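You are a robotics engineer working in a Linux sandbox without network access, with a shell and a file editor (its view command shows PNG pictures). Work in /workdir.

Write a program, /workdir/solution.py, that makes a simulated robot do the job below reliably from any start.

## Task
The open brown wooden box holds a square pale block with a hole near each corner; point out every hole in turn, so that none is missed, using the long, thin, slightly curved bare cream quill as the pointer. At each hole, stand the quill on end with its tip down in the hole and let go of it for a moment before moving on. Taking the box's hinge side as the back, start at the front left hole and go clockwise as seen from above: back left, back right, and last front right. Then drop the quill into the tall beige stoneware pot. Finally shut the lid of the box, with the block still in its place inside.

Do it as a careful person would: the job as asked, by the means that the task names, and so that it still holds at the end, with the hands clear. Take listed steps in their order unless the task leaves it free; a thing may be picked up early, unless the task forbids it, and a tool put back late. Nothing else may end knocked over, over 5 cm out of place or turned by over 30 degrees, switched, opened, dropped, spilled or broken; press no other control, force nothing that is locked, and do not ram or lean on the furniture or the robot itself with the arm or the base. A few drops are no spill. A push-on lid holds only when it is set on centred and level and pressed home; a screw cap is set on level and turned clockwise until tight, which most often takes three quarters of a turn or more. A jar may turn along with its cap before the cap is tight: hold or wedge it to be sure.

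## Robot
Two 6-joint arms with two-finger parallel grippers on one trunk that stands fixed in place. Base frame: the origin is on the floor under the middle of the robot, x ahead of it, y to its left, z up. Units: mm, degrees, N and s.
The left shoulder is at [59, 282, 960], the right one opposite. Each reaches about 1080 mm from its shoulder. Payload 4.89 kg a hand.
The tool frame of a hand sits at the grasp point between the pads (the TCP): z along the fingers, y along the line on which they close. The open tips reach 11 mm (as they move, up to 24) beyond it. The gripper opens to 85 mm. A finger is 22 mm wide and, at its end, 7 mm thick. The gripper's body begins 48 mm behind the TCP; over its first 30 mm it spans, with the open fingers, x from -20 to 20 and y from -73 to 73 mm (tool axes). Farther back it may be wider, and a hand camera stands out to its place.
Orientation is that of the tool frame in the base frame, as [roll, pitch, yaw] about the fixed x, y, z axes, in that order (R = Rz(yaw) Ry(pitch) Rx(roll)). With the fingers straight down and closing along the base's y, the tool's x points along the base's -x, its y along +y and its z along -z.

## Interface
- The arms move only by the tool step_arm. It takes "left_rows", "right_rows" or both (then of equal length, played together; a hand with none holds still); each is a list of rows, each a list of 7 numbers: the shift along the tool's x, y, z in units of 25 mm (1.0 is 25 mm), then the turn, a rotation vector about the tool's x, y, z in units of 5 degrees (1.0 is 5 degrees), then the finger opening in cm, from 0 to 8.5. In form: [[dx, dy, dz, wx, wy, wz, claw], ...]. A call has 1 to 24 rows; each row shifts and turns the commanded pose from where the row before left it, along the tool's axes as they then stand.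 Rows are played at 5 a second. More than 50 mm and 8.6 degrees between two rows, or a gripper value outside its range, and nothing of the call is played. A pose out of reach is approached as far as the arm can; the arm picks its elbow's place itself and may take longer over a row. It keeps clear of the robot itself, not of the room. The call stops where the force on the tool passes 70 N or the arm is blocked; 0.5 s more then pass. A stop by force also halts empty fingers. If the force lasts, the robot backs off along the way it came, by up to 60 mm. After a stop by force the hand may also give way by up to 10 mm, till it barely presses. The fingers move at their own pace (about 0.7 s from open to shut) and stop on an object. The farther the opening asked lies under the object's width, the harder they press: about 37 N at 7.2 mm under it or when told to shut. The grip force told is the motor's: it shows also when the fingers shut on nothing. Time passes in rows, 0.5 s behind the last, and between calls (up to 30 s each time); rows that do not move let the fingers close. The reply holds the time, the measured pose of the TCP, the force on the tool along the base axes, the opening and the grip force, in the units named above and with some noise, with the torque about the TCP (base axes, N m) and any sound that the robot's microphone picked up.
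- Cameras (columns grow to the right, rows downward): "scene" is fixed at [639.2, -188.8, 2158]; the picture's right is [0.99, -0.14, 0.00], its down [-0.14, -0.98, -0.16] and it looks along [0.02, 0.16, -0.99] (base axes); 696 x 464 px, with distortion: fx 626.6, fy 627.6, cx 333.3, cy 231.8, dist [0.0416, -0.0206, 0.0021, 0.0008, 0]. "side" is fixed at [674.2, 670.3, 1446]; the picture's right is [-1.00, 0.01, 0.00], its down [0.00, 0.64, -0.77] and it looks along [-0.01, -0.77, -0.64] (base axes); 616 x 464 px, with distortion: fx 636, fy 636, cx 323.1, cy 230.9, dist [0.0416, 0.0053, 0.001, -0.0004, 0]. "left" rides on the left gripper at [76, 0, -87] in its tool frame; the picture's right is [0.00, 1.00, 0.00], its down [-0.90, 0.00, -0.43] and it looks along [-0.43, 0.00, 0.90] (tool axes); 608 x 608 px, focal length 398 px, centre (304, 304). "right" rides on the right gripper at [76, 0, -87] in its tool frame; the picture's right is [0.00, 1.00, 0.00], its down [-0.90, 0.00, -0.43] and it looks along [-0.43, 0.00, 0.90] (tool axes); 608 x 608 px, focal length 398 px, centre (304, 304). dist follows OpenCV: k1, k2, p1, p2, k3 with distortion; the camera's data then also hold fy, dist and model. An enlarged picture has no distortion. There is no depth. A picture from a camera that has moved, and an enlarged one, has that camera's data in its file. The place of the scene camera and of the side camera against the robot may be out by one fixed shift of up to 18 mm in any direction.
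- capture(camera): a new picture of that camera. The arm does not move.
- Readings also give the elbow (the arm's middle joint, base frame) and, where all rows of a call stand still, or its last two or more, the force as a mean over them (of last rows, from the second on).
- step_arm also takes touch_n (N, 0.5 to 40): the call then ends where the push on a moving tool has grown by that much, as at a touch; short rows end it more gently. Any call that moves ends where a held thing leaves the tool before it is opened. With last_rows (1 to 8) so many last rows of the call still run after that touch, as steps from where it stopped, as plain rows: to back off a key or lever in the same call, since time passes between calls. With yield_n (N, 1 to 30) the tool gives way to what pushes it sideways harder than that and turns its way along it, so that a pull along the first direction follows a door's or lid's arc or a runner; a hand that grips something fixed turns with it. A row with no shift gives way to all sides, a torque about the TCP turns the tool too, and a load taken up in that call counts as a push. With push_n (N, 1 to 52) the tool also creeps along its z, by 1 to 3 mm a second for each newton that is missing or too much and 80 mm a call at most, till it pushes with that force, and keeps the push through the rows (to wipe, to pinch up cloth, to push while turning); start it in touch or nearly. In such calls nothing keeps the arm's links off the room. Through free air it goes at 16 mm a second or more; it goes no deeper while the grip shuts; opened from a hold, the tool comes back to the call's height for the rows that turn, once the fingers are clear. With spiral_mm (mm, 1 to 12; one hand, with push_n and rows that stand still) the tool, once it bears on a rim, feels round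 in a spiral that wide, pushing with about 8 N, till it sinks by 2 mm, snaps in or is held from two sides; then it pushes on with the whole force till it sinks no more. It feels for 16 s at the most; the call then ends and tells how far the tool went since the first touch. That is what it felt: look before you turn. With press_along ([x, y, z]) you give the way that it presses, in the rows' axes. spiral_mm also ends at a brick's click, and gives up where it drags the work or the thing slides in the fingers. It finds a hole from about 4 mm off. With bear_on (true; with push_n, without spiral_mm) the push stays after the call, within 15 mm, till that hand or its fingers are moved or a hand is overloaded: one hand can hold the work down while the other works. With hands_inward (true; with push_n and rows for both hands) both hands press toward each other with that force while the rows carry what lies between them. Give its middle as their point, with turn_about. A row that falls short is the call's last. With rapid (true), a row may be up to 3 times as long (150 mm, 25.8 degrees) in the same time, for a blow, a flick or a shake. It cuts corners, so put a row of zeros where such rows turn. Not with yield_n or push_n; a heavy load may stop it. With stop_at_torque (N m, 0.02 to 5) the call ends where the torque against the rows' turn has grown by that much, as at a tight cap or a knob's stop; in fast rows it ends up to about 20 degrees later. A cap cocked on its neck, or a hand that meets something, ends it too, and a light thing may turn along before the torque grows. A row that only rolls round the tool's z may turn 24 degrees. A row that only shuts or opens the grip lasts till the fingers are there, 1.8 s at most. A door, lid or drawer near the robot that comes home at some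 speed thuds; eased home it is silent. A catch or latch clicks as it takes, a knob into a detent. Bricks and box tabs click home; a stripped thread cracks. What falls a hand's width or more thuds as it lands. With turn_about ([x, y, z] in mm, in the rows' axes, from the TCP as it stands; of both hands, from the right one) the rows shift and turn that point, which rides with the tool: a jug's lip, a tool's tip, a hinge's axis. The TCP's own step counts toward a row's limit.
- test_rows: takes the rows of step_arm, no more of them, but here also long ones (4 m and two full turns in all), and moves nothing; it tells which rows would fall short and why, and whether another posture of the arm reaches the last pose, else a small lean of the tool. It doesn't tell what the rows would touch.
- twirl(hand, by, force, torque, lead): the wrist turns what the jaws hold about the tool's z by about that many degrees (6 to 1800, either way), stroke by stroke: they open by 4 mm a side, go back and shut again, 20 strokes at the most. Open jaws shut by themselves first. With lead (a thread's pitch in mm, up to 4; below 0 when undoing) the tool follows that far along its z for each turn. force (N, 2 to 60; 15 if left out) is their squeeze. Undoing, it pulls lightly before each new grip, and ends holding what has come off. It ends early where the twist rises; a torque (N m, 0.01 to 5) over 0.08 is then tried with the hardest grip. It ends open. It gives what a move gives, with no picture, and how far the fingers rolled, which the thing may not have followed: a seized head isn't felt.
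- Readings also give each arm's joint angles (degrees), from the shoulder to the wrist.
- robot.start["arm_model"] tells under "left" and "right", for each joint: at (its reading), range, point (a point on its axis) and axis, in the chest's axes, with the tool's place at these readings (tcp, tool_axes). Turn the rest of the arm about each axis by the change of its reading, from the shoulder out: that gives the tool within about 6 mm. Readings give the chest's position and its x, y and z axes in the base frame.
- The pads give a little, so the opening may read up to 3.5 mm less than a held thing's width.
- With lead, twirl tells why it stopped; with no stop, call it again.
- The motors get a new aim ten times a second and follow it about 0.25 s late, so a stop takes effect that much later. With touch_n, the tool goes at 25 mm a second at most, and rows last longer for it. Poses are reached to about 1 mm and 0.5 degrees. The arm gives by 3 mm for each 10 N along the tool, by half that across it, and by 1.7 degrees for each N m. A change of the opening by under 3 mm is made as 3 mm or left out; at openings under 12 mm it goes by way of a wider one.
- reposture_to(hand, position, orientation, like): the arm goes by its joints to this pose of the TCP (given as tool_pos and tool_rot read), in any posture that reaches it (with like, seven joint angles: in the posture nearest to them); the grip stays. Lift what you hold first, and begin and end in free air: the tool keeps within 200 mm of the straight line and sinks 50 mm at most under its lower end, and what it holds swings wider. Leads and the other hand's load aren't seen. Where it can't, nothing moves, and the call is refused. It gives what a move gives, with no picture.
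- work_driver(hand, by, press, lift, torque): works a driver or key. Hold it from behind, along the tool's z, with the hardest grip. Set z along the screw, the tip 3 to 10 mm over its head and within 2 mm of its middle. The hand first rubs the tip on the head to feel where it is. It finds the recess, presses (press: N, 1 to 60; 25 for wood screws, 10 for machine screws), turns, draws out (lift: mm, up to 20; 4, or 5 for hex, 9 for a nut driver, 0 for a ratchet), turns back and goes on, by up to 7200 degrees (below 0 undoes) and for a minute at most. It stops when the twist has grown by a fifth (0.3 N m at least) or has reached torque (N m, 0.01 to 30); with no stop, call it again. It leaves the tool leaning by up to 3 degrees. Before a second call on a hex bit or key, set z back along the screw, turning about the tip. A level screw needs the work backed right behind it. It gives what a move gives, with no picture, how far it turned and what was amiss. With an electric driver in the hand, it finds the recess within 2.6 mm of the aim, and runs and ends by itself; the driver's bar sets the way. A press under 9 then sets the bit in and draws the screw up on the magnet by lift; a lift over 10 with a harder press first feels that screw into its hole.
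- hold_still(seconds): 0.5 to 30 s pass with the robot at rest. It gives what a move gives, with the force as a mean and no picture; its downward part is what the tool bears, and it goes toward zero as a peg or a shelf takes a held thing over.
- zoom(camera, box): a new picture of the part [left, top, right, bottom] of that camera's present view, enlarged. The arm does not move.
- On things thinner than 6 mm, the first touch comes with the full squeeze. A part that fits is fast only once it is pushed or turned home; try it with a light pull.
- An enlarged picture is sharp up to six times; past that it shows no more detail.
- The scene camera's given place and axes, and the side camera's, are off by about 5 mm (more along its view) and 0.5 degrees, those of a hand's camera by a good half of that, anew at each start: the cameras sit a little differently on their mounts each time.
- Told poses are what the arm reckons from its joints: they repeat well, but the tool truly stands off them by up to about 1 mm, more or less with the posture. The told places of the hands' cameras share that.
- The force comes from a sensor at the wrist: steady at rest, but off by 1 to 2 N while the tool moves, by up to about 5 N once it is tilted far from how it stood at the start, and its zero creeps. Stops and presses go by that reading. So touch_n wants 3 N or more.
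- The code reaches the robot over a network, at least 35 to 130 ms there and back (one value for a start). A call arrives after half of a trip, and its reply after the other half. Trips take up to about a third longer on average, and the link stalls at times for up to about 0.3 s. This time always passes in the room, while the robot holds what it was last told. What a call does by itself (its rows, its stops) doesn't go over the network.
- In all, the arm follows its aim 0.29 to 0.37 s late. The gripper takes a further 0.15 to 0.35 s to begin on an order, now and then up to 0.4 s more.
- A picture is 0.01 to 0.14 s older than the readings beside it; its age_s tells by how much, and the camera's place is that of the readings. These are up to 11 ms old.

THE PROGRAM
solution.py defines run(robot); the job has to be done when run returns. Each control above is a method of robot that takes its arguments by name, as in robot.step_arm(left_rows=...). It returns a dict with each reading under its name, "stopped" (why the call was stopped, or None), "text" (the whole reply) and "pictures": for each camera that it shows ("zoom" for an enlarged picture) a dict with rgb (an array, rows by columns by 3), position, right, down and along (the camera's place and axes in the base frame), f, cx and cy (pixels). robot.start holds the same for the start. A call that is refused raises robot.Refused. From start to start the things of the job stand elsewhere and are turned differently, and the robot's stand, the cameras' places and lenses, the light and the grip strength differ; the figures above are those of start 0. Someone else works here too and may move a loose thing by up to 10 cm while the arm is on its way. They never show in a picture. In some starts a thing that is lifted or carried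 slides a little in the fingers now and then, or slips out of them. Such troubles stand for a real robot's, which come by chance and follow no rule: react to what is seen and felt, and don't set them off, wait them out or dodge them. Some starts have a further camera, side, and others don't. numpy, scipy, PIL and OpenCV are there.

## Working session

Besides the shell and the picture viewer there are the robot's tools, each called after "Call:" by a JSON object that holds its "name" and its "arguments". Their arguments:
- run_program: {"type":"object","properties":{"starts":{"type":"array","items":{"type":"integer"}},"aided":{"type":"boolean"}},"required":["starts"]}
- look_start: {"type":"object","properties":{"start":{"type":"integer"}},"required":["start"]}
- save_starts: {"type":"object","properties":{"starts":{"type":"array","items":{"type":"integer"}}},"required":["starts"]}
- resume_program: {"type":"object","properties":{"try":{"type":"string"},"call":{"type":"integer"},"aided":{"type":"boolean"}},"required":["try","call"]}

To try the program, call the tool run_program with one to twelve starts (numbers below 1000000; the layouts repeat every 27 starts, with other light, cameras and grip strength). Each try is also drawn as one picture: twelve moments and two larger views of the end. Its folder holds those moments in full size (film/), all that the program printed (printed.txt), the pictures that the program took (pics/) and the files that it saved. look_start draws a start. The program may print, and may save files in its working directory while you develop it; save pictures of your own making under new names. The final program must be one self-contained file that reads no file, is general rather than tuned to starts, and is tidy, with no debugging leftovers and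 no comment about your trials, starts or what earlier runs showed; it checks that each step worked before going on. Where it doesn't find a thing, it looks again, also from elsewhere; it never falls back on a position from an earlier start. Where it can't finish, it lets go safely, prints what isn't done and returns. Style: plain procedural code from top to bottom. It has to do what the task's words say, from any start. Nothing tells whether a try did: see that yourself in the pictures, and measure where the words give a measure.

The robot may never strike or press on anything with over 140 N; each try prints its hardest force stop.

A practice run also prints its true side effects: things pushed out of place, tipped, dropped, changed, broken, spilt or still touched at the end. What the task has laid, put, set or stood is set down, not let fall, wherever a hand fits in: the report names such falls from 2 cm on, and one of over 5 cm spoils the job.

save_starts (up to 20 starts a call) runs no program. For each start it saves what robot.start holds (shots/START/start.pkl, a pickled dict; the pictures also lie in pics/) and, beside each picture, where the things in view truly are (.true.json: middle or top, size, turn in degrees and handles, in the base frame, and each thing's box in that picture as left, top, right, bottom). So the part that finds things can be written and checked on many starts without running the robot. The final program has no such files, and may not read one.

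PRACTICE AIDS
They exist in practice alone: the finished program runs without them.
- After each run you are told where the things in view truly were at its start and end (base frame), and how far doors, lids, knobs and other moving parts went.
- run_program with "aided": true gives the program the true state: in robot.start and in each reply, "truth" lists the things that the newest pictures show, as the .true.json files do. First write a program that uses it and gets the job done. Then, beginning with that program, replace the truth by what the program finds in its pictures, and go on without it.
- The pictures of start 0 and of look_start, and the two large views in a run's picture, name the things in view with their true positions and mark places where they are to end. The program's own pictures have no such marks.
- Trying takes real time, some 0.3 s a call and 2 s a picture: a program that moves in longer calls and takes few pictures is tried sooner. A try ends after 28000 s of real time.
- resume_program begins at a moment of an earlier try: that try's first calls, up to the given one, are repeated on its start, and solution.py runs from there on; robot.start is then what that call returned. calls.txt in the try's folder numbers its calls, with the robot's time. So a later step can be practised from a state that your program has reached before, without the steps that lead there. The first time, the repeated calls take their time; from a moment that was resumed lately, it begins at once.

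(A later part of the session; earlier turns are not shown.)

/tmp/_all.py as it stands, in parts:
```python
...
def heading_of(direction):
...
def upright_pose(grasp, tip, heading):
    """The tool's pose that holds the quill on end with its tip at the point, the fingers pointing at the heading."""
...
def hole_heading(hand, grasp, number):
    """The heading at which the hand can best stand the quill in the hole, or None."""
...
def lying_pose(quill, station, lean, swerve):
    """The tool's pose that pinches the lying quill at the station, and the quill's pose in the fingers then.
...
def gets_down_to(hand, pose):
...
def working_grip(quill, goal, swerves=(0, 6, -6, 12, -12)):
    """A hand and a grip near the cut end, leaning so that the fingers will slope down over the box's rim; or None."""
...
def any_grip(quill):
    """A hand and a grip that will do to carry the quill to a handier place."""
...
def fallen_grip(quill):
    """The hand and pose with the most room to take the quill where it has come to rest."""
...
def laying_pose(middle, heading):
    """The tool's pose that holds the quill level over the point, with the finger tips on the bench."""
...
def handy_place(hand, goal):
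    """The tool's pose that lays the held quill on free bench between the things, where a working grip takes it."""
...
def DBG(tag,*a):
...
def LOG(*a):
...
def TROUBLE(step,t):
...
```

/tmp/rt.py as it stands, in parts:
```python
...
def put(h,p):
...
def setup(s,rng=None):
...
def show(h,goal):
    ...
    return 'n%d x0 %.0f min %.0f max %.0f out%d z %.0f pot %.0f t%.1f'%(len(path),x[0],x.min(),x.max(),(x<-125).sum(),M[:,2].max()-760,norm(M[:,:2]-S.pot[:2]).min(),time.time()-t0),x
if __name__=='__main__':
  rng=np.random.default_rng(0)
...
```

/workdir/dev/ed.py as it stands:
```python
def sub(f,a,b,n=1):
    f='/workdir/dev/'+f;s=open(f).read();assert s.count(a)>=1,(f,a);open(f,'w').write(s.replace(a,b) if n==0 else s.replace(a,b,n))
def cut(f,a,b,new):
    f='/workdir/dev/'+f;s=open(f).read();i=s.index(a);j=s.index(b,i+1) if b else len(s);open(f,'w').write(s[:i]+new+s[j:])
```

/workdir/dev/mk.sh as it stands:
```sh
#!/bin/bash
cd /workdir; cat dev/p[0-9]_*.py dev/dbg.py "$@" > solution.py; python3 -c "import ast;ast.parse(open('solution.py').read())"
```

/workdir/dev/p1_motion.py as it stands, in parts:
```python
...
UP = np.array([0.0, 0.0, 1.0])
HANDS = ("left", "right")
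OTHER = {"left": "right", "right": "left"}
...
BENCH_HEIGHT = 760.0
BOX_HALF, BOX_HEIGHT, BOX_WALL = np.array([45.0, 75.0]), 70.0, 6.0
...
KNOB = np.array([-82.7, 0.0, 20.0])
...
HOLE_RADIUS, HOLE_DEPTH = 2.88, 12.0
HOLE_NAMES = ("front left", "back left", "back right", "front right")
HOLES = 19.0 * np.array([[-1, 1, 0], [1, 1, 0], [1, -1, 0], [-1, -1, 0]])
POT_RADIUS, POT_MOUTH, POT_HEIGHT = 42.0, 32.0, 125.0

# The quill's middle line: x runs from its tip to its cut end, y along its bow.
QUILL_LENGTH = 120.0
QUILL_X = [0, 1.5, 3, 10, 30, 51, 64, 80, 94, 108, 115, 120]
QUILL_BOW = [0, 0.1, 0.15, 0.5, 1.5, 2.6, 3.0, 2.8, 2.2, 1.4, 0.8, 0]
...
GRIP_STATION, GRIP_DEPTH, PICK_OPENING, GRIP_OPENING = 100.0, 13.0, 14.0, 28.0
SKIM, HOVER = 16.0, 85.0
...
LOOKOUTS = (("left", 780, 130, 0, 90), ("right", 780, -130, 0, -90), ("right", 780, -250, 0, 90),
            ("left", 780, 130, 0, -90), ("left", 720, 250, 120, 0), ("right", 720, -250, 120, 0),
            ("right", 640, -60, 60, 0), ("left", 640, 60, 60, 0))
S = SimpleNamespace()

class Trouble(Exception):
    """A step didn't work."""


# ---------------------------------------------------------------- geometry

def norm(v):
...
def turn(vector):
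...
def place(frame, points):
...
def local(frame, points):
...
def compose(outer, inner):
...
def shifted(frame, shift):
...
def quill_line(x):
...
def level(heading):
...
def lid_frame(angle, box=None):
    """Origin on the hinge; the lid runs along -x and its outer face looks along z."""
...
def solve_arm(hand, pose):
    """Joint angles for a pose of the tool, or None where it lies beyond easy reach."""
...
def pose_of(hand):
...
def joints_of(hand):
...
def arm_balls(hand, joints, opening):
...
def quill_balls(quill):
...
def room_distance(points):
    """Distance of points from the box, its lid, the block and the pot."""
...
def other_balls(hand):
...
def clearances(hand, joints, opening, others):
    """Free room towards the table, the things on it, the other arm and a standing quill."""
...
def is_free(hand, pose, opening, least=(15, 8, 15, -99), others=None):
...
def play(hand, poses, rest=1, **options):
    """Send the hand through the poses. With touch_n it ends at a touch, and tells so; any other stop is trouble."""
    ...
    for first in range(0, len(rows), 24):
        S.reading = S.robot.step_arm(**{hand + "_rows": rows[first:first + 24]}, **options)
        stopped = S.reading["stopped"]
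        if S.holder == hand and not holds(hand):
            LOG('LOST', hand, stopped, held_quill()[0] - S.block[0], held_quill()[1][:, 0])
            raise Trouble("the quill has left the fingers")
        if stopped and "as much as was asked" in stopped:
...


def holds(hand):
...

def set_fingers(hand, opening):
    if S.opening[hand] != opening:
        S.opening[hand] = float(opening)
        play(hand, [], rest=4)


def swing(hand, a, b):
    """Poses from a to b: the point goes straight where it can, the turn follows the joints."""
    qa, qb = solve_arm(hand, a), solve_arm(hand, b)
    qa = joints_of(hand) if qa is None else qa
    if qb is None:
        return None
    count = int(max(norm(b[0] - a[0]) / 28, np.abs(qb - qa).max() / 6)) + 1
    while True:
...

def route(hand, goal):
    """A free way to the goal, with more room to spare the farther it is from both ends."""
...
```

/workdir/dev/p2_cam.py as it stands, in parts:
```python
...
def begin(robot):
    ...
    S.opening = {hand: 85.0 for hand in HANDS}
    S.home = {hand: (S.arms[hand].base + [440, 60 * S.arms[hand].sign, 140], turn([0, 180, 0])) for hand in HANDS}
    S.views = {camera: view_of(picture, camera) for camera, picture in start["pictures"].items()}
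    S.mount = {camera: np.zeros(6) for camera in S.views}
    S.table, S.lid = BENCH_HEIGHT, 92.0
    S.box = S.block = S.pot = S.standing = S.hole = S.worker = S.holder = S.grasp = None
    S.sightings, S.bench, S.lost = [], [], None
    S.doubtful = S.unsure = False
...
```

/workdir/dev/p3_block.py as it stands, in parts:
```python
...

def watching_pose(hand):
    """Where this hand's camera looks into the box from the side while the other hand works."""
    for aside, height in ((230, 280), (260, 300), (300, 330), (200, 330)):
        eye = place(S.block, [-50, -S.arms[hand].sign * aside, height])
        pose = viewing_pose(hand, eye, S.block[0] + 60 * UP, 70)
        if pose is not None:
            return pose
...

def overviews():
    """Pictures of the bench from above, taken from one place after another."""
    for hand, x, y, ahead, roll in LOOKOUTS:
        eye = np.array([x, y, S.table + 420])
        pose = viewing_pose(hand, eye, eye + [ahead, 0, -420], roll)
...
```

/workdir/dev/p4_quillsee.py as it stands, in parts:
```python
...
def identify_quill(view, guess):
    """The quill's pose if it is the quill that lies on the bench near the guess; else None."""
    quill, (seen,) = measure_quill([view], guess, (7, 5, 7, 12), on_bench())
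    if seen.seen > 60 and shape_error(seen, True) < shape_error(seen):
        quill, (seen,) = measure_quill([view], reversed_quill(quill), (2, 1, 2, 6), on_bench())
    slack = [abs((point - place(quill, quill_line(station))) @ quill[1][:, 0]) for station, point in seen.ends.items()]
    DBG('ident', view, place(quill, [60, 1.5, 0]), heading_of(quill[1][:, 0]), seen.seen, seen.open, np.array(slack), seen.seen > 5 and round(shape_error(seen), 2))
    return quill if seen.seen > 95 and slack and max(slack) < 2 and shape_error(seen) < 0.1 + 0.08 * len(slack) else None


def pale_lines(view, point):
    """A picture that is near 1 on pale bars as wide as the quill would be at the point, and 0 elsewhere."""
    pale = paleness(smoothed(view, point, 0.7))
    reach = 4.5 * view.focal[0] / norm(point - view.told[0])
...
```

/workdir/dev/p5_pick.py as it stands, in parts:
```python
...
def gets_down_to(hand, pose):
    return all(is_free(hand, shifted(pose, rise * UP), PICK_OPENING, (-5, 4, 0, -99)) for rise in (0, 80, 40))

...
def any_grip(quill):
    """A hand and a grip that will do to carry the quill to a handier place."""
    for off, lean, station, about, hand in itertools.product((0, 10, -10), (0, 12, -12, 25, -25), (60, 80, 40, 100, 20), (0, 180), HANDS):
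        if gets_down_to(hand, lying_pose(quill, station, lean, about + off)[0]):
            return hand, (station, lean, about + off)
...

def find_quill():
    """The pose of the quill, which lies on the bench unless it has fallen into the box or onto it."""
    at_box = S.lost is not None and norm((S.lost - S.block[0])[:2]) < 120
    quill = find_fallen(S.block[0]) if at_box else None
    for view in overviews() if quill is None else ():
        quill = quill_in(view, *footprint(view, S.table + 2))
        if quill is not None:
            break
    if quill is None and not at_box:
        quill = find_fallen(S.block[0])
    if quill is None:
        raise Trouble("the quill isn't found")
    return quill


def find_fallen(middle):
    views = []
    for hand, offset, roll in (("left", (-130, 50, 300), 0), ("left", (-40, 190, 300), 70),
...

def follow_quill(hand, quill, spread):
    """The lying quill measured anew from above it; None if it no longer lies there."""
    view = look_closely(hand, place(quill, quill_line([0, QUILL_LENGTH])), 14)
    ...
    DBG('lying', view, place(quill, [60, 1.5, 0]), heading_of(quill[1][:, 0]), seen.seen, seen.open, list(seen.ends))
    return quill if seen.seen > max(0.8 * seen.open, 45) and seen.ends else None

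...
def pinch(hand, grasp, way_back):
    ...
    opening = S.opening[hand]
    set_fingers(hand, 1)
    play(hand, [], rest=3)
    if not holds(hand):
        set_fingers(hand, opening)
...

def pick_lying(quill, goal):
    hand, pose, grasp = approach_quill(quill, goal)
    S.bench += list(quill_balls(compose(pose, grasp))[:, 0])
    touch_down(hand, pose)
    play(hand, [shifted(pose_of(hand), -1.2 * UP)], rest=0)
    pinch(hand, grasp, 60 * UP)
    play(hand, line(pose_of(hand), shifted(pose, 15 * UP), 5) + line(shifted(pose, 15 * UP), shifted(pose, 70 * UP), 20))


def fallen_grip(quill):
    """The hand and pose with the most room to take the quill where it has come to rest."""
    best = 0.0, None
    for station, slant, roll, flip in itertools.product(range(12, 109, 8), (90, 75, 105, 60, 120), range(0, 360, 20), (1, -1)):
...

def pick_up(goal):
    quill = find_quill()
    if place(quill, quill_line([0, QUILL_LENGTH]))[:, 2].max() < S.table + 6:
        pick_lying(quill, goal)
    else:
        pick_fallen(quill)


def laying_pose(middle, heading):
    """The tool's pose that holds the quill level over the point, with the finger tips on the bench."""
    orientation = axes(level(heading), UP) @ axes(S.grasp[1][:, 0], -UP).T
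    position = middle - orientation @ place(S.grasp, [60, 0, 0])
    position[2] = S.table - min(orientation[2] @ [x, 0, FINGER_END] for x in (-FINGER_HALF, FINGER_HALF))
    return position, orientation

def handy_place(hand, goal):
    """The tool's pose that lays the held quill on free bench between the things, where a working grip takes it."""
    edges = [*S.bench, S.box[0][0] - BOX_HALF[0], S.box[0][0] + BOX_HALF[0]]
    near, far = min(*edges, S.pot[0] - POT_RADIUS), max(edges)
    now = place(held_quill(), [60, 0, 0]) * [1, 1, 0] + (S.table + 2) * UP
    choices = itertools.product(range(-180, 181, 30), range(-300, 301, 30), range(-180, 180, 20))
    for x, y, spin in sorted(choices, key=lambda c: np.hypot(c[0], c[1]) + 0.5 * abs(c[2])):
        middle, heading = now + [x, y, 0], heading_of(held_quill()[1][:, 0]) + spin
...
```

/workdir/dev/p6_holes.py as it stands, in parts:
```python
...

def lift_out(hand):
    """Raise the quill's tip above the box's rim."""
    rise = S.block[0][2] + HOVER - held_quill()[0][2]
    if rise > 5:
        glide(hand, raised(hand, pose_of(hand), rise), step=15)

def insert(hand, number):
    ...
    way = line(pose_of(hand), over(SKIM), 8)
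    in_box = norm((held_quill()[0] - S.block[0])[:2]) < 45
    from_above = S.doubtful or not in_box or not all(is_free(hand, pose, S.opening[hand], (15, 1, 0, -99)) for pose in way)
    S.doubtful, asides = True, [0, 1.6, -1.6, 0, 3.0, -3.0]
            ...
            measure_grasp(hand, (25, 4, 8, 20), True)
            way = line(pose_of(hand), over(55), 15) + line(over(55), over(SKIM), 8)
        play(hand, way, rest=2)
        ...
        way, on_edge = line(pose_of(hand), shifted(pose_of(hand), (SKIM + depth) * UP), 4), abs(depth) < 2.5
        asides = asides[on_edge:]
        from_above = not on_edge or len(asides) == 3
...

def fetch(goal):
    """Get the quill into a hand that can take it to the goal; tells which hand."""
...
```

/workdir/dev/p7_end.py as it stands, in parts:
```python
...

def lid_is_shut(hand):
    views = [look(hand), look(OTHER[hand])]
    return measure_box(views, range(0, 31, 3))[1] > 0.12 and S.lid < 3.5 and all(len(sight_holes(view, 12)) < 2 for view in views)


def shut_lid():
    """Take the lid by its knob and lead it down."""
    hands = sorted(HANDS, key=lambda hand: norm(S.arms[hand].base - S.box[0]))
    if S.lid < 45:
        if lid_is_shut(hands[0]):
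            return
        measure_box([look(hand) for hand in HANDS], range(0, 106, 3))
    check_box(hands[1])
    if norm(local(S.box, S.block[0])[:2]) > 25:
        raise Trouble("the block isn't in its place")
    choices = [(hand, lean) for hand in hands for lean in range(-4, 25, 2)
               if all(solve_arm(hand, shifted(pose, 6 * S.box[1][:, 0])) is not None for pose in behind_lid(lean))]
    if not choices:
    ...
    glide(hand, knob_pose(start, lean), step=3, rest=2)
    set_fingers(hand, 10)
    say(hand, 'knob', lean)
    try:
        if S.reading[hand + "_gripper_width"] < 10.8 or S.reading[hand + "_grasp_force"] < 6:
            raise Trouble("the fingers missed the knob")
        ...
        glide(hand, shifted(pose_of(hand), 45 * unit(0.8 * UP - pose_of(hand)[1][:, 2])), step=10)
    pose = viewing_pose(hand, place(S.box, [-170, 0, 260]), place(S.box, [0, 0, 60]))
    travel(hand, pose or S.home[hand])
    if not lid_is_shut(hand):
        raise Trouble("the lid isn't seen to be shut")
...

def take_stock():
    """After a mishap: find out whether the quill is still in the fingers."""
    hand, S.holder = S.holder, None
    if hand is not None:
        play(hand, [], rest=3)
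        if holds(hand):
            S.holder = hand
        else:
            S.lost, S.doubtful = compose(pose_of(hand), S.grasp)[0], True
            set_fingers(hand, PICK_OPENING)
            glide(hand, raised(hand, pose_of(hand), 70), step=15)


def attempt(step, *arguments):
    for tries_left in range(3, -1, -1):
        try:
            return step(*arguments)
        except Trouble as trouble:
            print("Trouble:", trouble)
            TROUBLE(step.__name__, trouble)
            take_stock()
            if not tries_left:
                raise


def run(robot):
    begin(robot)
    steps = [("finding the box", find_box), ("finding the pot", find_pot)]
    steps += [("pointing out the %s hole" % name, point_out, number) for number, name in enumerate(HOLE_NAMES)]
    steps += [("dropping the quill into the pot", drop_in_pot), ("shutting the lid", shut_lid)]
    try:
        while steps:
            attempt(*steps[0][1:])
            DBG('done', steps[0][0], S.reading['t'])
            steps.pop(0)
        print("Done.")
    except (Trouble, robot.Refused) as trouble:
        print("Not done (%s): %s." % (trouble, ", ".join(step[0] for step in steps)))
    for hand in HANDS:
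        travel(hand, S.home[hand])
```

```bash
cd /workdir/dev; python3 - <<'E'
from ed import *
# --- motion
sub('p1_motion.py','''class Trouble(Exception):
    """A step didn't work."""
''','''class Trouble(Exception):
    """A step didn't work."""


SLIPPED = "the quill has left the fingers"
''')
sub('p1_motion.py','''        S.reading = S.robot.step_arm(**{hand + "_rows": rows[first:first + 24]}, **options)
''','''        try:
            S.reading = S.robot.step_arm(**{hand + "_rows": rows[first:first + 24]}, **options)
        except S.robot.Refused as refusal:
            raise Trouble("a move was refused (%s)" % refusal)
''')
sub('p1_motion.py','raise Trouble("the quill has left the fingers")','raise Trouble(SLIPPED)')
cut('p1_motion.py','def set_fingers','def swing','''def set_fingers(hand, opening):
    """Move the fingers, and wait till they are there or press on something."""
    if S.opening[hand] != opening:
        S.opening[hand] = float(opening)
        for _ in range(5):
            before = S.reading[hand + "_gripper_width"]
            play(hand, [], rest=4)
            width = S.reading[hand + "_gripper_width"]
            if abs(width - opening) < 1.5 and opening > 12 or abs(width - before) < 0.6 and S.reading[hand + "_grasp_force"] > 2:
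                break


''')
cut('p1_motion.py','def route(','ZZZ' and None,'''def route(hand, goal, by_home=False):
    """A free way to the goal, with more room to spare the farther it is from both ends; or None."""
    start, joints = pose_of(hand), solve_arm(hand, goal)
    if joints is None:
        return None
    others, opening = other_balls(hand), S.opening[hand]
    ends = [(pose[0], clearances(hand, q, opening, others)) for pose, q in ((start, joints_of(hand)), (goal, joints))]
    for first, last in ((0, 0), (0, 50), (50, 0), (50, 50), (0, 120), (120, 0), (120, 120), (190, 190)):
        stops = [start, raised(hand, start, first)][:1 + bool(first)] + [S.home[hand]] * by_home
        stops += [raised(hand, goal, last)] * bool(last) + [goal]
        legs = [swing(hand, a, b) for a, b in zip(stops, stops[1:])]
        if any(leg is None for leg in legs):
            continue
        path = [step for leg in legs for step in leg]
        for pose, q in path:
            need = np.array([55.0, 25.0, 25.0, 25.0])
            for position, room in ends:
                need = np.minimum(need, room - 2 + 0.2 * max(norm(pose[0] - position) - 15, 0))
            if np.any(clearances(hand, q, opening, others) < need):
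                break
        else:
            return [pose for pose, _ in path]
    return None


def travel(hand, goal):
    """Go to the goal by a free way. An empty other hand makes room if it has to."""
    joints, other = solve_arm(hand, goal), OTHER[hand]
    if joints is None:
        raise Trouble("a pose is out of reach")
    crowded = clearances(hand, joints, S.opening[hand], other_balls(hand))[2] < 12
    path = None if crowded else route(hand, goal) or (route(hand, goal, True) if hand != S.holder else None)
    if path is None and other != S.holder and norm(pose_of(other)[0] - S.home[other][0]) > 20:
        play(other, route(other, S.home[other]) or [])
    if path is None and clearances(hand, joints, S.opening[hand], other_balls(hand))[2] > 0:
        path = route(hand, goal) or route(hand, goal, True)
    if path is None:
        raise Trouble("no free way for the %s hand" % hand)
    play(hand, path)
''')
# --- block
sub('p3_block.py','''def watching_pose(hand):
    """Where this hand's camera looks into the box from the side while the other hand works."""
    for aside, height in ((230, 280), (260, 300), (300, 330), (200, 330)):
        eye = place(S.block, [-50, -S.arms[hand].sign * aside, height])
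        pose = viewing_pose(hand, eye, S.block[0] + 60 * UP, 70)
''','''def watching_pose(hand):
    """Where this hand's camera looks into the box from the side while the other hand works."""
    for aside, height in ((230, 280), (260, 300), (300, 330), (200, 330)):
        eye = place(S.block, [-50, -S.arms[hand].sign * aside, height])
        pose = viewing_pose(hand, eye, S.block[0] + 60 * UP, 70)
''')
sub('p3_block.py','''def overviews():
    """Pictures of the bench from above, taken from one place after another."""
    for hand, x, y, ahead, roll in LOOKOUTS:
''','''def overviews(first=None):
    """Pictures of the bench from above, taken from one place after another, the first over the given point."""
    nearby = [] if first is None else [("left" if first[1] > 0 else "right", first[0] - 40, first[1], 40, 0)]
    for hand, x, y, ahead, roll in nearby + list(LOOKOUTS):
''')
# --- identification
cut('p4_quillsee.py','''    return quill if seen.seen > 95 and slack''','''\n\ndef pale_lines''','''    if seen.seen < 95 or not slack or max(slack) > 3:
        return None
    beside_box = place(quill, [60, 0, 0])[0] < S.box[0][0] + 2 * BOX_HALF[0]
    return quill if shape_error(seen) < (0.34 if len(slack) == 2 else 0.25 * beside_box) else None
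''')
sub('p4_quillsee.py','''    """The quill's pose if it is the quill that lies on the bench near the guess; else None."""''','''    """The quill's pose if it is the quill that lies on the bench near the guess; else None.

    Among the feathers behind the box only a shaft with both its ends in sight will do.
    """''')
# --- pick
cut('p5_pick.py','def find_quill():','def find_fallen','''def find_quill():
    """The pose of the quill, which lies on the bench unless it has fallen into the box or against something."""
    middle = S.block[0] if S.lost is None or norm((S.lost - S.block[0])[:2]) < 120 else np.array([*S.lost[:2], S.block[0][2]])
    in_box = S.lost is not None and np.all(np.abs(local(S.box, S.lost)[:2]) < BOX_HALF + 10)
    quill = find_fallen(middle) if in_box else None
    for count, view in enumerate(overviews(S.lost) if quill is None else ()):
        quill = quill_in(view, *footprint(view, S.table + 2))
        if quill is None and count == 2 and S.lost is not None and not in_box:
            quill = find_fallen(middle)
        if quill is not None:
            break
    if quill is None:
        raise Trouble("the quill isn't found")
    return quill


''')
sub('p5_pick.py','''def follow_quill(hand, quill, spread):''','''def follow_quill(hand, quill, spread, with_end):''')
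sub('p5_pick.py','''45) and seen.ends else None''','''45) and (seen.ends or not with_end) else None''')
sub('p5_pick.py','follow_quill(hand, quill, spread)\n','follow_quill(hand, quill, spread, height > 50)\n')
sub('p5_pick.py','''    set_fingers(hand, 1)
    play(hand, [], rest=3)
''','''    set_fingers(hand, 1)
''')
cut('p5_pick.py','''    play(hand, line(pose_of(hand), shifted(pose, 15 * UP), 5)''','\n\ndef fallen_grip','''    clear = shifted(pose, 15 * UP)
    play(hand, line(pose_of(hand), clear, 5) + away_from_edge(hand, clear))
''')
sub('p5_pick.py','def pick_lying(','''def away_from_edge(hand, pose):
    """Poses that raise the quill and bring it in line with the box, where there is bench all round it."""
    off = S.box[0][0] - place(compose(pose, S.grasp), [60, 0, 0])[0]
    for share in (1, 0.6, 0.3, 0):
        inward = shifted(pose, share * (off - np.clip(off, -20, 60)) * level(0) + 10 * UP)
        way = line(pose, inward, 20) + line(inward, shifted(inward, 45 * UP), 20)
        if all(is_free(hand, step, 1, (5, 10, 15, -99), other_balls(hand)) for step in way):
            break
    return way


def pick_lying(''')
sub('p5_pick.py','''    for x, y, spin in sorted(choices, key=lambda c: np.hypot(c[0], c[1]) + 0.5 * abs(c[2])):''','''    off = now[0] - S.box[0][0] + 30
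    for x, y, spin in sorted(choices, key=lambda c: np.hypot(c[0], c[1]) + 0.5 * abs(c[2]) + 2 * max(abs(off + c[0]) - 45, 0)):''')
cut('p5_pick.py','def pick_up(goal):','def laying_pose','')
# --- holes
sub('p6_holes.py','''            lift_out(hand)
            check_box(OTHER[hand])
            travel(hand, over(HOVER))
''','''            lift_out(hand)
            travel(hand, over(HOVER))
            check_box(OTHER[hand])
''')
sub('p6_holes.py','''way = line(pose_of(hand), over(55), 15) + line(over(55), over(SKIM), 8)''','''way = line(pose_of(hand), over(HOVER), 8) + line(over(HOVER), over(55), 15) + line(over(55), over(SKIM), 8)''')
sub('p6_holes.py','asides[on_edge:]','asides[int(on_edge):]')
sub('p6_holes.py','''    """Raise the quill's tip above the box's rim."""
    rise = S.block[0][2] + HOVER - held_quill()[0][2]
    if rise > 5:
''','''    """If the quill's tip is in the box, raise it above the rim."""
    rise = S.block[0][2] + HOVER - held_quill()[0][2]
    if rise > 5 and tip_in_box():
''')
sub('p6_holes.py','def lift_out(','''def tip_in_box():
    return bool(np.all(np.abs(local(S.box, held_quill()[0])[:2]) < BOX_HALF))


def lift_out(''')
sub('p6_holes.py','''    in_box = norm((held_quill()[0] - S.block[0])[:2]) < 45
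    from_above = S.doubtful or not in_box or''','''    from_above = S.doubtful or not tip_in_box() or''')
sub('p6_holes.py','def fetch(goal):','''def pick_up(goal):
    """Find the quill and take it, however it lies or stands."""
    quill, S.doubtful = find_quill(), True
    gaps = norm(place(S.block, HOLES) - place(quill, quill_line(HOLE_DEPTH)))
    if gaps.min() < 6 and quill[1][2, 0] > 0.95:
        S.standing, S.hole, S.unsure = quill, gaps.argmin(), True
        draw_out(goal)
    elif place(quill, quill_line([0, QUILL_LENGTH]))[:, 2].max() < S.table + 6 and room_distance(quill_balls(quill)[:, :3]).max() > 8:
        pick_lying(quill, goal)
    else:
        pick_fallen(quill)


def fetch(goal):''')
sub('p2_cam.py','S.hole = S.worker = S.holder','S.hole = S.holder')
sub('p2_cam.py','S.table, S.lid = BENCH_HEIGHT, 92.0','S.table, S.lid, S.worker = BENCH_HEIGHT, 92.0, "left"')
# --- lid
cut('p7_end.py','def lid_is_shut','def shut_lid','''def lid_is_shut(hand):
    """Whether both cameras see the lid's knob where it is with the lid down."""
    knob = place(lid_frame(0), KNOB)
    travel(hand, viewing_pose(hand, place(S.box, [-170, 0, 260]), knob) or S.home[hand])
    post_watcher(OTHER[hand])
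    around, votes = np.indices((29, 29, 41)).transpose(1, 2, 3, 0).reshape(29 * 29, 41, 3) - [14, 14, 10], []
    for view in (look(hand), look(OTHER[hand])):
        shade, reach = np.log(smoothed(view, knob, 2.0)[..., 1] + 6), 11 * view.focal[0] / norm(knob - view.told[0])
        brighter = shade - np.max([moved(shade, u * reach) for u in compass(10)], 0)
        votes.append(np.nan_to_num(sample(brighter, project(view, knob + around)), nan=-1).ravel())
        DBG('knobview', view)
    best = np.sum(votes, 0).argmax()
    DBG('knobseen', around.reshape(-1, 3)[best], np.array(votes)[:, best])
    return np.min(votes, 0)[best] > 0.2 and around.reshape(-1, 3)[best, 2] < 6


''')
sub('p7_end.py','''        measure_box([look(hand) for hand in HANDS], range(0, 106, 3))
''','''        if measure_box([look(hand) for hand in HANDS], range(48, 106, 3))[1] < 0.5:
            S.lid = 0.0
            raise Trouble("the lid is seen neither shut nor open")
''')
sub('p7_end.py','''    set_fingers(hand, 10)
''','''    set_fingers(hand, 9)
''')
sub('p7_end.py','''if S.reading[hand + "_gripper_width"] < 10.8 or S.reading[hand + "_grasp_force"] < 6:''','''if not 10 < S.reading[hand + "_gripper_width"] < 14:''')
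sub('p7_end.py','''    pose = viewing_pose(hand, place(S.box, [-170, 0, 260]), place(S.box, [0, 0, 60]))
    travel(hand, pose or S.home[hand])
''','')
cut('p7_end.py','def take_stock',None,'''def take_stock():
    """After a mishap: find out whether the quill is still in the fingers."""
    hand, S.holder = S.holder, None
    if hand is not None:
        play(hand, [], rest=3)
        if holds(hand):
            S.holder = hand
        else:
            S.lost = place(compose(pose_of(hand), S.grasp), [60, 0, 0])
            glide(hand, raised(hand, pose_of(hand), 40), step=15)
            set_fingers(hand, PICK_OPENING)


def attempt(step, *arguments):
    """Try the step till it works, or till the same trouble keeps coming back."""
    troubles = []
    while True:
        try:
            if troubles:
                take_stock()
            return step(*arguments)
        except Trouble as trouble:
            print("Trouble:", trouble)
            TROUBLE(step.__name__, trouble)
            troubles.append(str(trouble))
            if len(troubles) == 14 or str(trouble) != SLIPPED and troubles.count(str(trouble)) == 3:
                raise


def put_away():
    if S.holder is not None:
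        lift_out(S.holder)
        lay_down(None)


def withdraw():
    """Lay down the quill if it is still held, and take both hands back."""
    for step in [(put_away,)] + [(travel, hand, S.home[hand]) for hand in HANDS]:
        try:
            attempt(*step)
        except Trouble:
            print("The hands couldn't be cleared.")


def run(robot):
    begin(robot)
    steps = [("finding the box", find_box), ("finding the pot", find_pot)]
    steps += [("pointing out the %s hole" % name, point_out, number) for number, name in enumerate(HOLE_NAMES)]
    steps += [("dropping the quill into the pot", drop_in_pot), ("shutting the lid", shut_lid)]
    try:
        while steps:
            attempt(*steps[0][1:])
            DBG('done', steps[0][0], S.reading['t'])
            steps.pop(0)
        print("Done.")
    except (Trouble, robot.Refused) as trouble:
        print("Not done (%s): %s." % (trouble, ", ".join(step[0] for step in steps)))
    withdraw()
''')
E
./mk.sh; cd ..; sed -i 's/put(h,shifted(p,LIFT\*UP if .LIFT. in globals() else 70\*UP))/put(h,shifted(p,15*UP));put(h,away_from_edge(h,shifted(p,15*UP))[-1])/' /tmp/rt.py
cat >> /tmp/rt.py <<'E'
    if kind=='hole' and x is not None:
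        put(h,goal);o=OTHER[h];wp=watching_pose(o)
        if wp is None:print(k,s,'no watching pose');continue
        c=clearances(o,solve_arm(o,wp),85,other_balls(o))[2]
        if c<15 or not(route(o,wp) or route(o,wp,True)):print(k,s,h,'watcher crowded',round(c),bool(route(o,wp)))
E
python3 /tmp/rt.py 6
```

```text
27 0 lay l (20, 0, 0) n4 x0 -87 min -117 max -87 out0 z 72 pot 413 t0.0
42 15 lay l (60, 0, 0) n16 x0 -89 min -119 max -89 out0 z 122 pot 128 t0.0
103 22 hole l (100.0, 26, 0) NONE
106 25 hole l (100.0, 20, 0) NONE
108 0 T r None no hand can get at the quill
109 1 lay l (20, 0, 0) NONE
150 15 lay l (40, 0, 0) n8 x0 -93 min -123 max -93 out0 z 72 pot 191 t0.0
153 18 hole l (100.0, 20, 0) n28 x0 -103 min -119 max -19 out0 z 218 pot 261 t0.0
154 19 lay l (40, 0, 0) n7 x0 -89 min -119 max -89 out0 z 72 pot 479 t0.0
```

```bash
cd /workdir; cat > /tmp/rt2.py <<'E'
import sys
src=open('/tmp/rt.py').read().split("if __name__")[0];exec(src)
rng=np.random.default_rng(0)
for k,s in enumerate(list(range(27))*6):
    Q=setup(s,rng if k>26 else None)
    if k not in(103,106,108,109):continue
    print(k,s,'quill',place(Q,[60,0,0]),round(heading_of(Q[1][:,0])),'box',S.box[0],'pot',S.pot,'room',room_distance(quill_balls(Q)[:,:3]).min())
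    try:
        g=working_grip(Q,0);w=bool(g);h,g=g or any_grip(Q)
    except Trouble as e:
        print(e)
        try:print(fallen_grip(Q)[0])
        except Trouble as e:print(e)
        continue
    p,S.grasp=lying_pose(Q,*g);S.holder=h;S.opening[h]=1.;S.bench=list(quill_balls(Q)[:,0]);put(h,shifted(p,15*UP));put(h,away_from_edge(h,shifted(p,15*UP))[-1])
    goal=upright_pose(S.grasp,place(S.block,HOLES[0]+[0,0,HOVER]),hole_heading(h,S.grasp,0)) if w else shifted(handy_place(h,0),50*UP)
    print(h,g,joints_of(h),solve_arm(h,goal),clearances(h,joints_of(h),1,other_balls(h)),clearances(h,solve_arm(h,goal),1,other_balls(h)),bool(route(h,goal,True)))
    for f,l in((0,0),(120,120),(190,190)):
        a,b=raised(h,pose_of(h),f),raised(h,goal,l);leg=swing(h,a,b)
        print(f,a[0],b[0],leg and np.min([clearances(h,q,1,other_balls(h)) for _,q in leg],0))
E
python3 /tmp/rt2.py
```

```text
103 22 quill [768.66 -79.55 762.  ] -165 box [830. 150. 760.] pot [766. -12. 885.] room 21.578606632776427
left (100.0, 26, 0) [  33.74   51.15   66.41  134.3   110.19 -131.06] [ 12.4   38.38 103.51 205.5  101.14  12.18] [ 69.    18.84 154.08 500.  ] [105.2   40.12 413.64 500.  ] False
0 [730.28 -88.33 856.39] [786.47 170.95 968.8 ] [ 72.78 -12.84 162.46 500.  ]
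120 [730.28 -88.33 976.39] [ 786.47  170.95 1088.8 ] [129.9   69.34 160.11 500.  ]
190 [ 730.28  -88.33 1046.39] [ 786.47  170.95 1158.8 ] [129.9  134.88 170.38 500.  ]
106 25 quill [ 668.62 -301.76  762.  ] -167 box [780. 200. 760.] pot [ 675. -120.  885.] room 132.83452488649988
left (100.0, 20, 0) [  48.21   69.86   25.72  104.54  107.96 -117.07] [  8.08  36.76 115.26 221.95  97.6    9.18] [ 69.   107.94 -24.86 500.  ] [105.2   40.12 423.88 500.  ] False
0 [ 631.27 -308.33  856.31] [736.59 220.98 966.05] [ 73.01 -10.59 -16.97 500.  ]
120 [ 618.93 -292.59  976.31] [ 736.59  220.98 1086.05] [130.    83.74 -15.81 500.  ]
190 [ 606.58 -276.86 1046.31] [ 736.59  220.98 1156.05] [130.   143.72  -5.38 500.  ]
108 0 quill [749.35 175.11 762.  ] -83 box [830. 150. 760.] pot [ 830. -304.  885.] room 28.472797597158547
no hand can get at the quill
no hand can get at the fallen quill
109 1 quill [770.39  19.93 762.  ] -112 box [830. 250. 760.] pot [778. -77. 885.] room 9.291772976646087
left (20, 0, 0) [ 17.07  50.9   58.78 109.67  90.   -98.01] [ 17.87  61.75  40.79 102.54  90.   162.79] [ 69.     6.29 350.33 500.  ] [ 49.    12.08 355.58 500.  ] True
0 [784.58  57.34 854.  ] [834.76  29.46 834.  ] [ 49.    -6.5  350.35 500.  ]
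120 [784.58  57.34 974.  ] [834.76  29.46 954.  ] [130.    47.8  341.52 500.  ]
190 [ 784.58   57.34 1044.  ] [ 816.9    38.46 1024.  ] [130.    91.21 328.72 500.  ]
```

```bash
cd /workdir/dev; python3 - <<'E'
from ed import *
sub('p1_motion.py','''                need = np.minimum(need, room - 2 + 0.2 * max(norm(pose[0] - position) - 15, 0))
''','''                gone = np.array([norm(pose[0] - position)] + [norm((pose[0] - position)[:2])] * 3)
                need = np.minimum(need, np.minimum(room - 2, [55, 10, 15, 15]) + 0.2 * np.maximum(gone - 15, 0))
''')
sub('p5_pick.py','''    return all(is_free(hand, shifted(pose, rise * UP), PICK_OPENING, (-5, 4, 0, -99)) for rise in (0, 80, 40))''',
'''    resting = arm_balls(OTHER[hand], solve_arm(OTHER[hand], S.home[OTHER[hand]]), 85)[0]
    return all(is_free(hand, shifted(pose, rise * UP), PICK_OPENING, (-5, 4, 15, -99), resting) for rise in (0, 80, 40))''')
sub('p5_pick.py','''    for off, lean, station, about, hand in itertools.product((0, 10, -10), (0, 12, -12, 25, -25), (60, 80, 40, 100, 20), (0, 180), HANDS):
''','''    leans, stations = (0, 12, -12, 25, -25, 40, 55), (60, 80, 40, 100, 20, 110, 10)
    for off, lean, station, about, hand in itertools.product((0, 12, -12, 24, -24), leans, stations, (0, 180), HANDS):
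''')
E
./mk.sh; cd ..; python3 /tmp/rt.py 6; cat > /tmp/rt3.py <<'E'
import sys
src=open('/tmp/rt.py').read().split("if __name__")[0];exec(src)
rng=np.random.default_rng(int(sys.argv[1]));n=0
for k in range(150):
    s=k%27;setup(s)
    while 1:
        m=np.array([S.box[0][0]+rng.uniform(-150,80),rng.uniform(-250,S.box[0][1]+120),762]);R=turn(rng.uniform(0,360)*UP);Q=(m-60*R[:,0],R);P=quill_balls(Q)[:,:3]
        room=room_distance(P)
        if room.min()>2 and norm(P[:,:2]-S.pot[:2]).min()>44 and (np.abs(local(S.box,P)[:,:2])-BOX_HALF).max(1).min()>0:break
    t0=time.time()
    try:
        g=working_grip(Q,0);w=bool(g);h,g=g or any_grip(Q)
    except Trouble as e:
        print(k,s,e,(m-S.box[0])[:2],(m-S.pot)[:2],round(heading_of(R[:,0])),room.min().round(),room.max().round(),S.box[0][:2],round(time.time()-t0,1));continue
    p,S.grasp=lying_pose(Q,*g);S.holder=h;S.opening[h]=1.;S.bench=list(quill_balls(Q)[:,0]);put(h,shifted(p,15*UP));put(h,away_from_edge(h,shifted(p,15*UP))[-1])
    try:goal=upright_pose(S.grasp,place(S.block,HOLES[0]+[0,0,HOVER]),hole_heading(h,S.grasp,0)) if w else shifted(handy_place(h,0),50*UP)
    except Trouble as e:print(k,s,e,h,g,(m-S.box[0])[:2],round(heading_of(R[:,0])),round(time.time()-t0,1));continue
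    r,x=show(h,goal)
    if x is None or x.min()<min(x[0]-5,-125) or time.time()-t0>8:print(k,s,h,g,w,r,(m-S.box[0])[:2],round(time.time()-t0,1))
E
python3 /tmp/rt3.py 0
```

```text
27 0 lay l (20, 0, 0) n4 x0 -87 min -117 max -87 out0 z 72 pot 413 t0.0
42 15 lay l (60, 0, 0) n16 x0 -89 min -119 max -89 out0 z 122 pot 128 t0.0
150 15 lay l (40, 0, 0) n8 x0 -93 min -123 max -93 out0 z 72 pot 191 t0.0
153 18 hole l (100.0, 20, 0) n27 x0 -103 min -119 max -19 out0 z 168 pot 261 t0.0
154 19 lay l (40, 0, 0) n7 x0 -89 min -119 max -89 out0 z 72 pot 479 t0.0
17 17 right (100.0, 20, 0) True NONE [ -56.95 -336.85] 0.1
40 13 left (100.0, 20, 0) True n26 x0 -121 min -139 max -19 out5 z 168 pot 341 t0.0 [-147.71 -241.92] 0.1
44 17 right (100.0, 20, 0) True NONE [ -78.96 -296.19] 0.1
47 20 there is no free place to lay the quill left (20, -25, 0) [70.44 77.66] -91 1.9
87 6 left (100.0, 20, 0) True n24 x0 -119 min -135 max -19 out4 z 168 pot 351 t0.0 [-118.6  -271.82] 0.1
102 21 no hand can get at the quill [76.17 27.12] [ 70.17 351.12] -80 21.0 42.0 [830. 200.] 0.6
107 26 left (80, -12, 0) False n50 x0 -86 min -132 max -86 out14 z 172 pot 90 t0.1 [-97.3  -68.91] 0.3
125 17 right (100.0, 20, 0) True NONE [-114.97 -336.4 ] 0.2
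134 26 left (60, 0, 0) False n17 x0 -112 min -142 max -112 out10 z 72 pot 208 t0.0 [-111.88    0.44] 0.6
140 5 there is no free place to lay the quill left (60, 0, 0) [  23.68 -199.22] -105 0.6
```

```bash
cd /workdir; cat > /tmp/rt2.py <<'E'
import sys
src=open('/tmp/rt.py').read().split("if __name__")[0];exec(src)
rng=np.random.default_rng(0)
for k in range(150):
    s=k%27;setup(s)
    while 1:
        m=np.array([S.box[0][0]+rng.uniform(-150,80),rng.uniform(-250,S.box[0][1]+120),762]);R=turn(rng.uniform(0,360)*UP);Q=(m-60*R[:,0],R);P=quill_balls(Q)[:,:3]
        room=room_distance(P)
        if room.min()>2 and norm(P[:,:2]-S.pot[:2]).min()>44 and (np.abs(local(S.box,P)[:,:2])-BOX_HALF).max(1).min()>0:break
    if k not in(17,140):continue
    print(k,s,'quill',place(Q,[60,0,0]),round(heading_of(Q[1][:,0])),'box',S.box[0],'pot',S.pot,'room',room_distance(quill_balls(Q)[:,:3]).min())
    g=working_grip(Q,0);w=bool(g);h,g=g or any_grip(Q)
    p,S.grasp=lying_pose(Q,*g);S.holder=h;S.opening[h]=1.;S.bench=list(quill_balls(Q)[:,0]);put(h,shifted(p,15*UP));put(h,away_from_edge(h,shifted(p,15*UP))[-1])
    if not w:
        for hd in range(-180,180,20):
            print(hd,[ (int(gets_down_to(h,laying_pose(np.array([x,y,762.]),hd))),int(bool(working_grip((np.array([x,y,762.])-60*level(hd),turn(hd*UP)),0,(0,))))) for x,y in((770,50),(770,100),(770,-200),(770,-250))])
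        continue
    goal=upright_pose(S.grasp,place(S.block,HOLES[0]+[0,0,HOVER]),hole_heading(h,S.grasp,0))
    print(h,g,joints_of(h),solve_arm(h,goal),clearances(h,joints_of(h),1,other_balls(h)),clearances(h,solve_arm(h,goal),1,other_balls(h)),bool(route(h,goal,True)))
    for f,l in((0,0),(120,120),(190,190)):
        a,b=raised(h,pose_of(h),f),raised(h,goal,l);leg=swing(h,a,b)
        print(f,a[0],b[0],leg and np.min([clearances(h,q,1,other_balls(h)) for _,q in leg],0))
E
python3 /tmp/rt2.py
```

```text
17 17 quill [ 723.05 -136.85  762.  ] 33 box [780. 200. 760.] pot [751.  44. 885.] room 108.16204915607787
right (100.0, 20, 0) [ 15.14  55.89  46.12  82.59  94.87 -13.53] [ 44.92  63.39  55.8  182.13 131.61  25.15] [ 69.    50.93 380.37 500.  ] [105.2   40.12  48.86 500.  ] True
0 [ 753.86 -114.74  856.31] [736.59 217.02 966.05] [ 67.46  -8.52  48.86 500.  ]
120 [ 753.86 -114.74  976.31] [ 736.59  217.02 1086.05] [130.2   65.02  12.48 500.  ]
190 [ 753.86 -114.74 1046.31] [ 736.59  217.02 1156.05] [130.2  134.68  34.89 500.  ]
140 5 quill [803.68  50.78 762.  ] -105 box [780. 250. 760.] pot [775. -81. 885.] room 32.97340375283916
-180 [(1, 1), (1, 1), (0, 1), (0, 0)]
-160 [(1, 0), (1, 1), (0, 1), (0, 1)]
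-140 [(1, 0), (0, 1), (0, 1), (0, 1)]
-120 [(1, 0), (0, 1), (0, 1), (0, 1)]
-100 [(1, 0), (1, 1), (0, 1), (0, 1)]
-80 [(1, 0), (1, 0), (0, 1), (0, 1)]
-60 [(1, 0), (1, 1), (0, 1), (0, 1)]
-40 [(1, 0), (1, 1), (0, 1), (0, 1)]
-20 [(1, 0), (1, 0), (0, 1), (0, 1)]
0 [(1, 0), (1, 0), (0, 1), (0, 1)]
20 [(1, 0), (1, 0), (0, 0), (0, 1)]
40 [(1, 0), (1, 0), (0, 0), (0, 1)]
60 [(0, 0), (1, 0), (0, 0), (0, 1)]
80 [(0, 0), (1, 0), (0, 0), (0, 0)]
100 [(0, 1), (1, 0), (0, 0), (0, 0)]
120 [(0, 1), (1, 0), (0, 0), (0, 1)]
140 [(1, 1), (1, 0), (0, 0), (0, 1)]
160 [(0, 1), (0, 0), (0, 1), (0, 1)]
```

```bash
cd /workdir/dev; python3 - <<'E'
from ed import *
sub('p2_cam.py','[440, 60 * S.arms[hand].sign, 140]','[410, 120 * S.arms[hand].sign, 140]')
sub('p5_pick.py','''    edges = [*S.bench, S.box[0][0] - BOX_HALF[0], S.box[0][0] + BOX_HALF[0]]
    near, far = min(*edges, S.pot[0] - POT_RADIUS), max(edges)
''','''    near, far = S.box[0][0] + FREE_STRIP
''')
sub('p5_pick.py','''    S.bench += list(quill_balls(compose(pose, grasp))[:, 0])
''','')
sub('p2_cam.py','S.sightings, S.bench, S.lost = [], [], None','S.sightings, S.lost = [], None')
sub('p4_quillsee.py','S.box[0][0] + 2 * BOX_HALF[0]','S.box[0][0] + FREE_STRIP[1] + 20')
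sub('p1_motion.py','''POT_RADIUS, POT_MOUTH, POT_HEIGHT = 42.0, 32.0, 125.0
''','''POT_RADIUS, POT_MOUTH, POT_HEIGHT = 42.0, 32.0, 125.0

# How far the clear part of the bench reaches before and behind the box's middle.
FREE_STRIP = np.array([-115.0, 70.0])
''')
E
cat > /tmp/x2.py <<'E'

_play=play;_rng=[None];_left=[4]
def play(hand,poses,rest=1,**options):
    if _rng[0] is None:_rng[0]=np.random.default_rng(int(S.reading['left_tool_pos'][0]*10))
    if S.holder==hand and _left[0] and len(poses)>2 and not options:
        k=_rng[0].integers(len(poses));Q=compose(poses[k],S.grasp);m=local(S.box,place(Q,[60,0,0]))
        if np.all(np.abs(m[:2])<BOX_HALF+35) and Q[0][2]>S.block[0][2]+3 and _rng[0].random()<0.3:
            _left[0]-=1;_play(hand,poses[:k+1],rest=0)
            LOG('SABOTAGE',Q[0]-S.block[0],Q[1][:,0])
            S.robot.step_arm(**{hand+'_rows':[[0]*6+[0.9]]*5});poses=[]
            rest=6
    return _play(hand,poses,rest,**options)
E
./mk.sh /tmp/x2.py; cd ..; python3 /tmp/rt3.py 1
```

```text
32 5 no hand can get at the quill [ 73.49 -19.71] [ 78.49 311.29] -75 13.0 44.0 [780. 250.] 0.6
125 17 left (10, 25, 180) False n62 x0 -102 min -132 max -42 out12 z 262 pot 36 t0.2 [-102.28 -129.87] 0.4
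```

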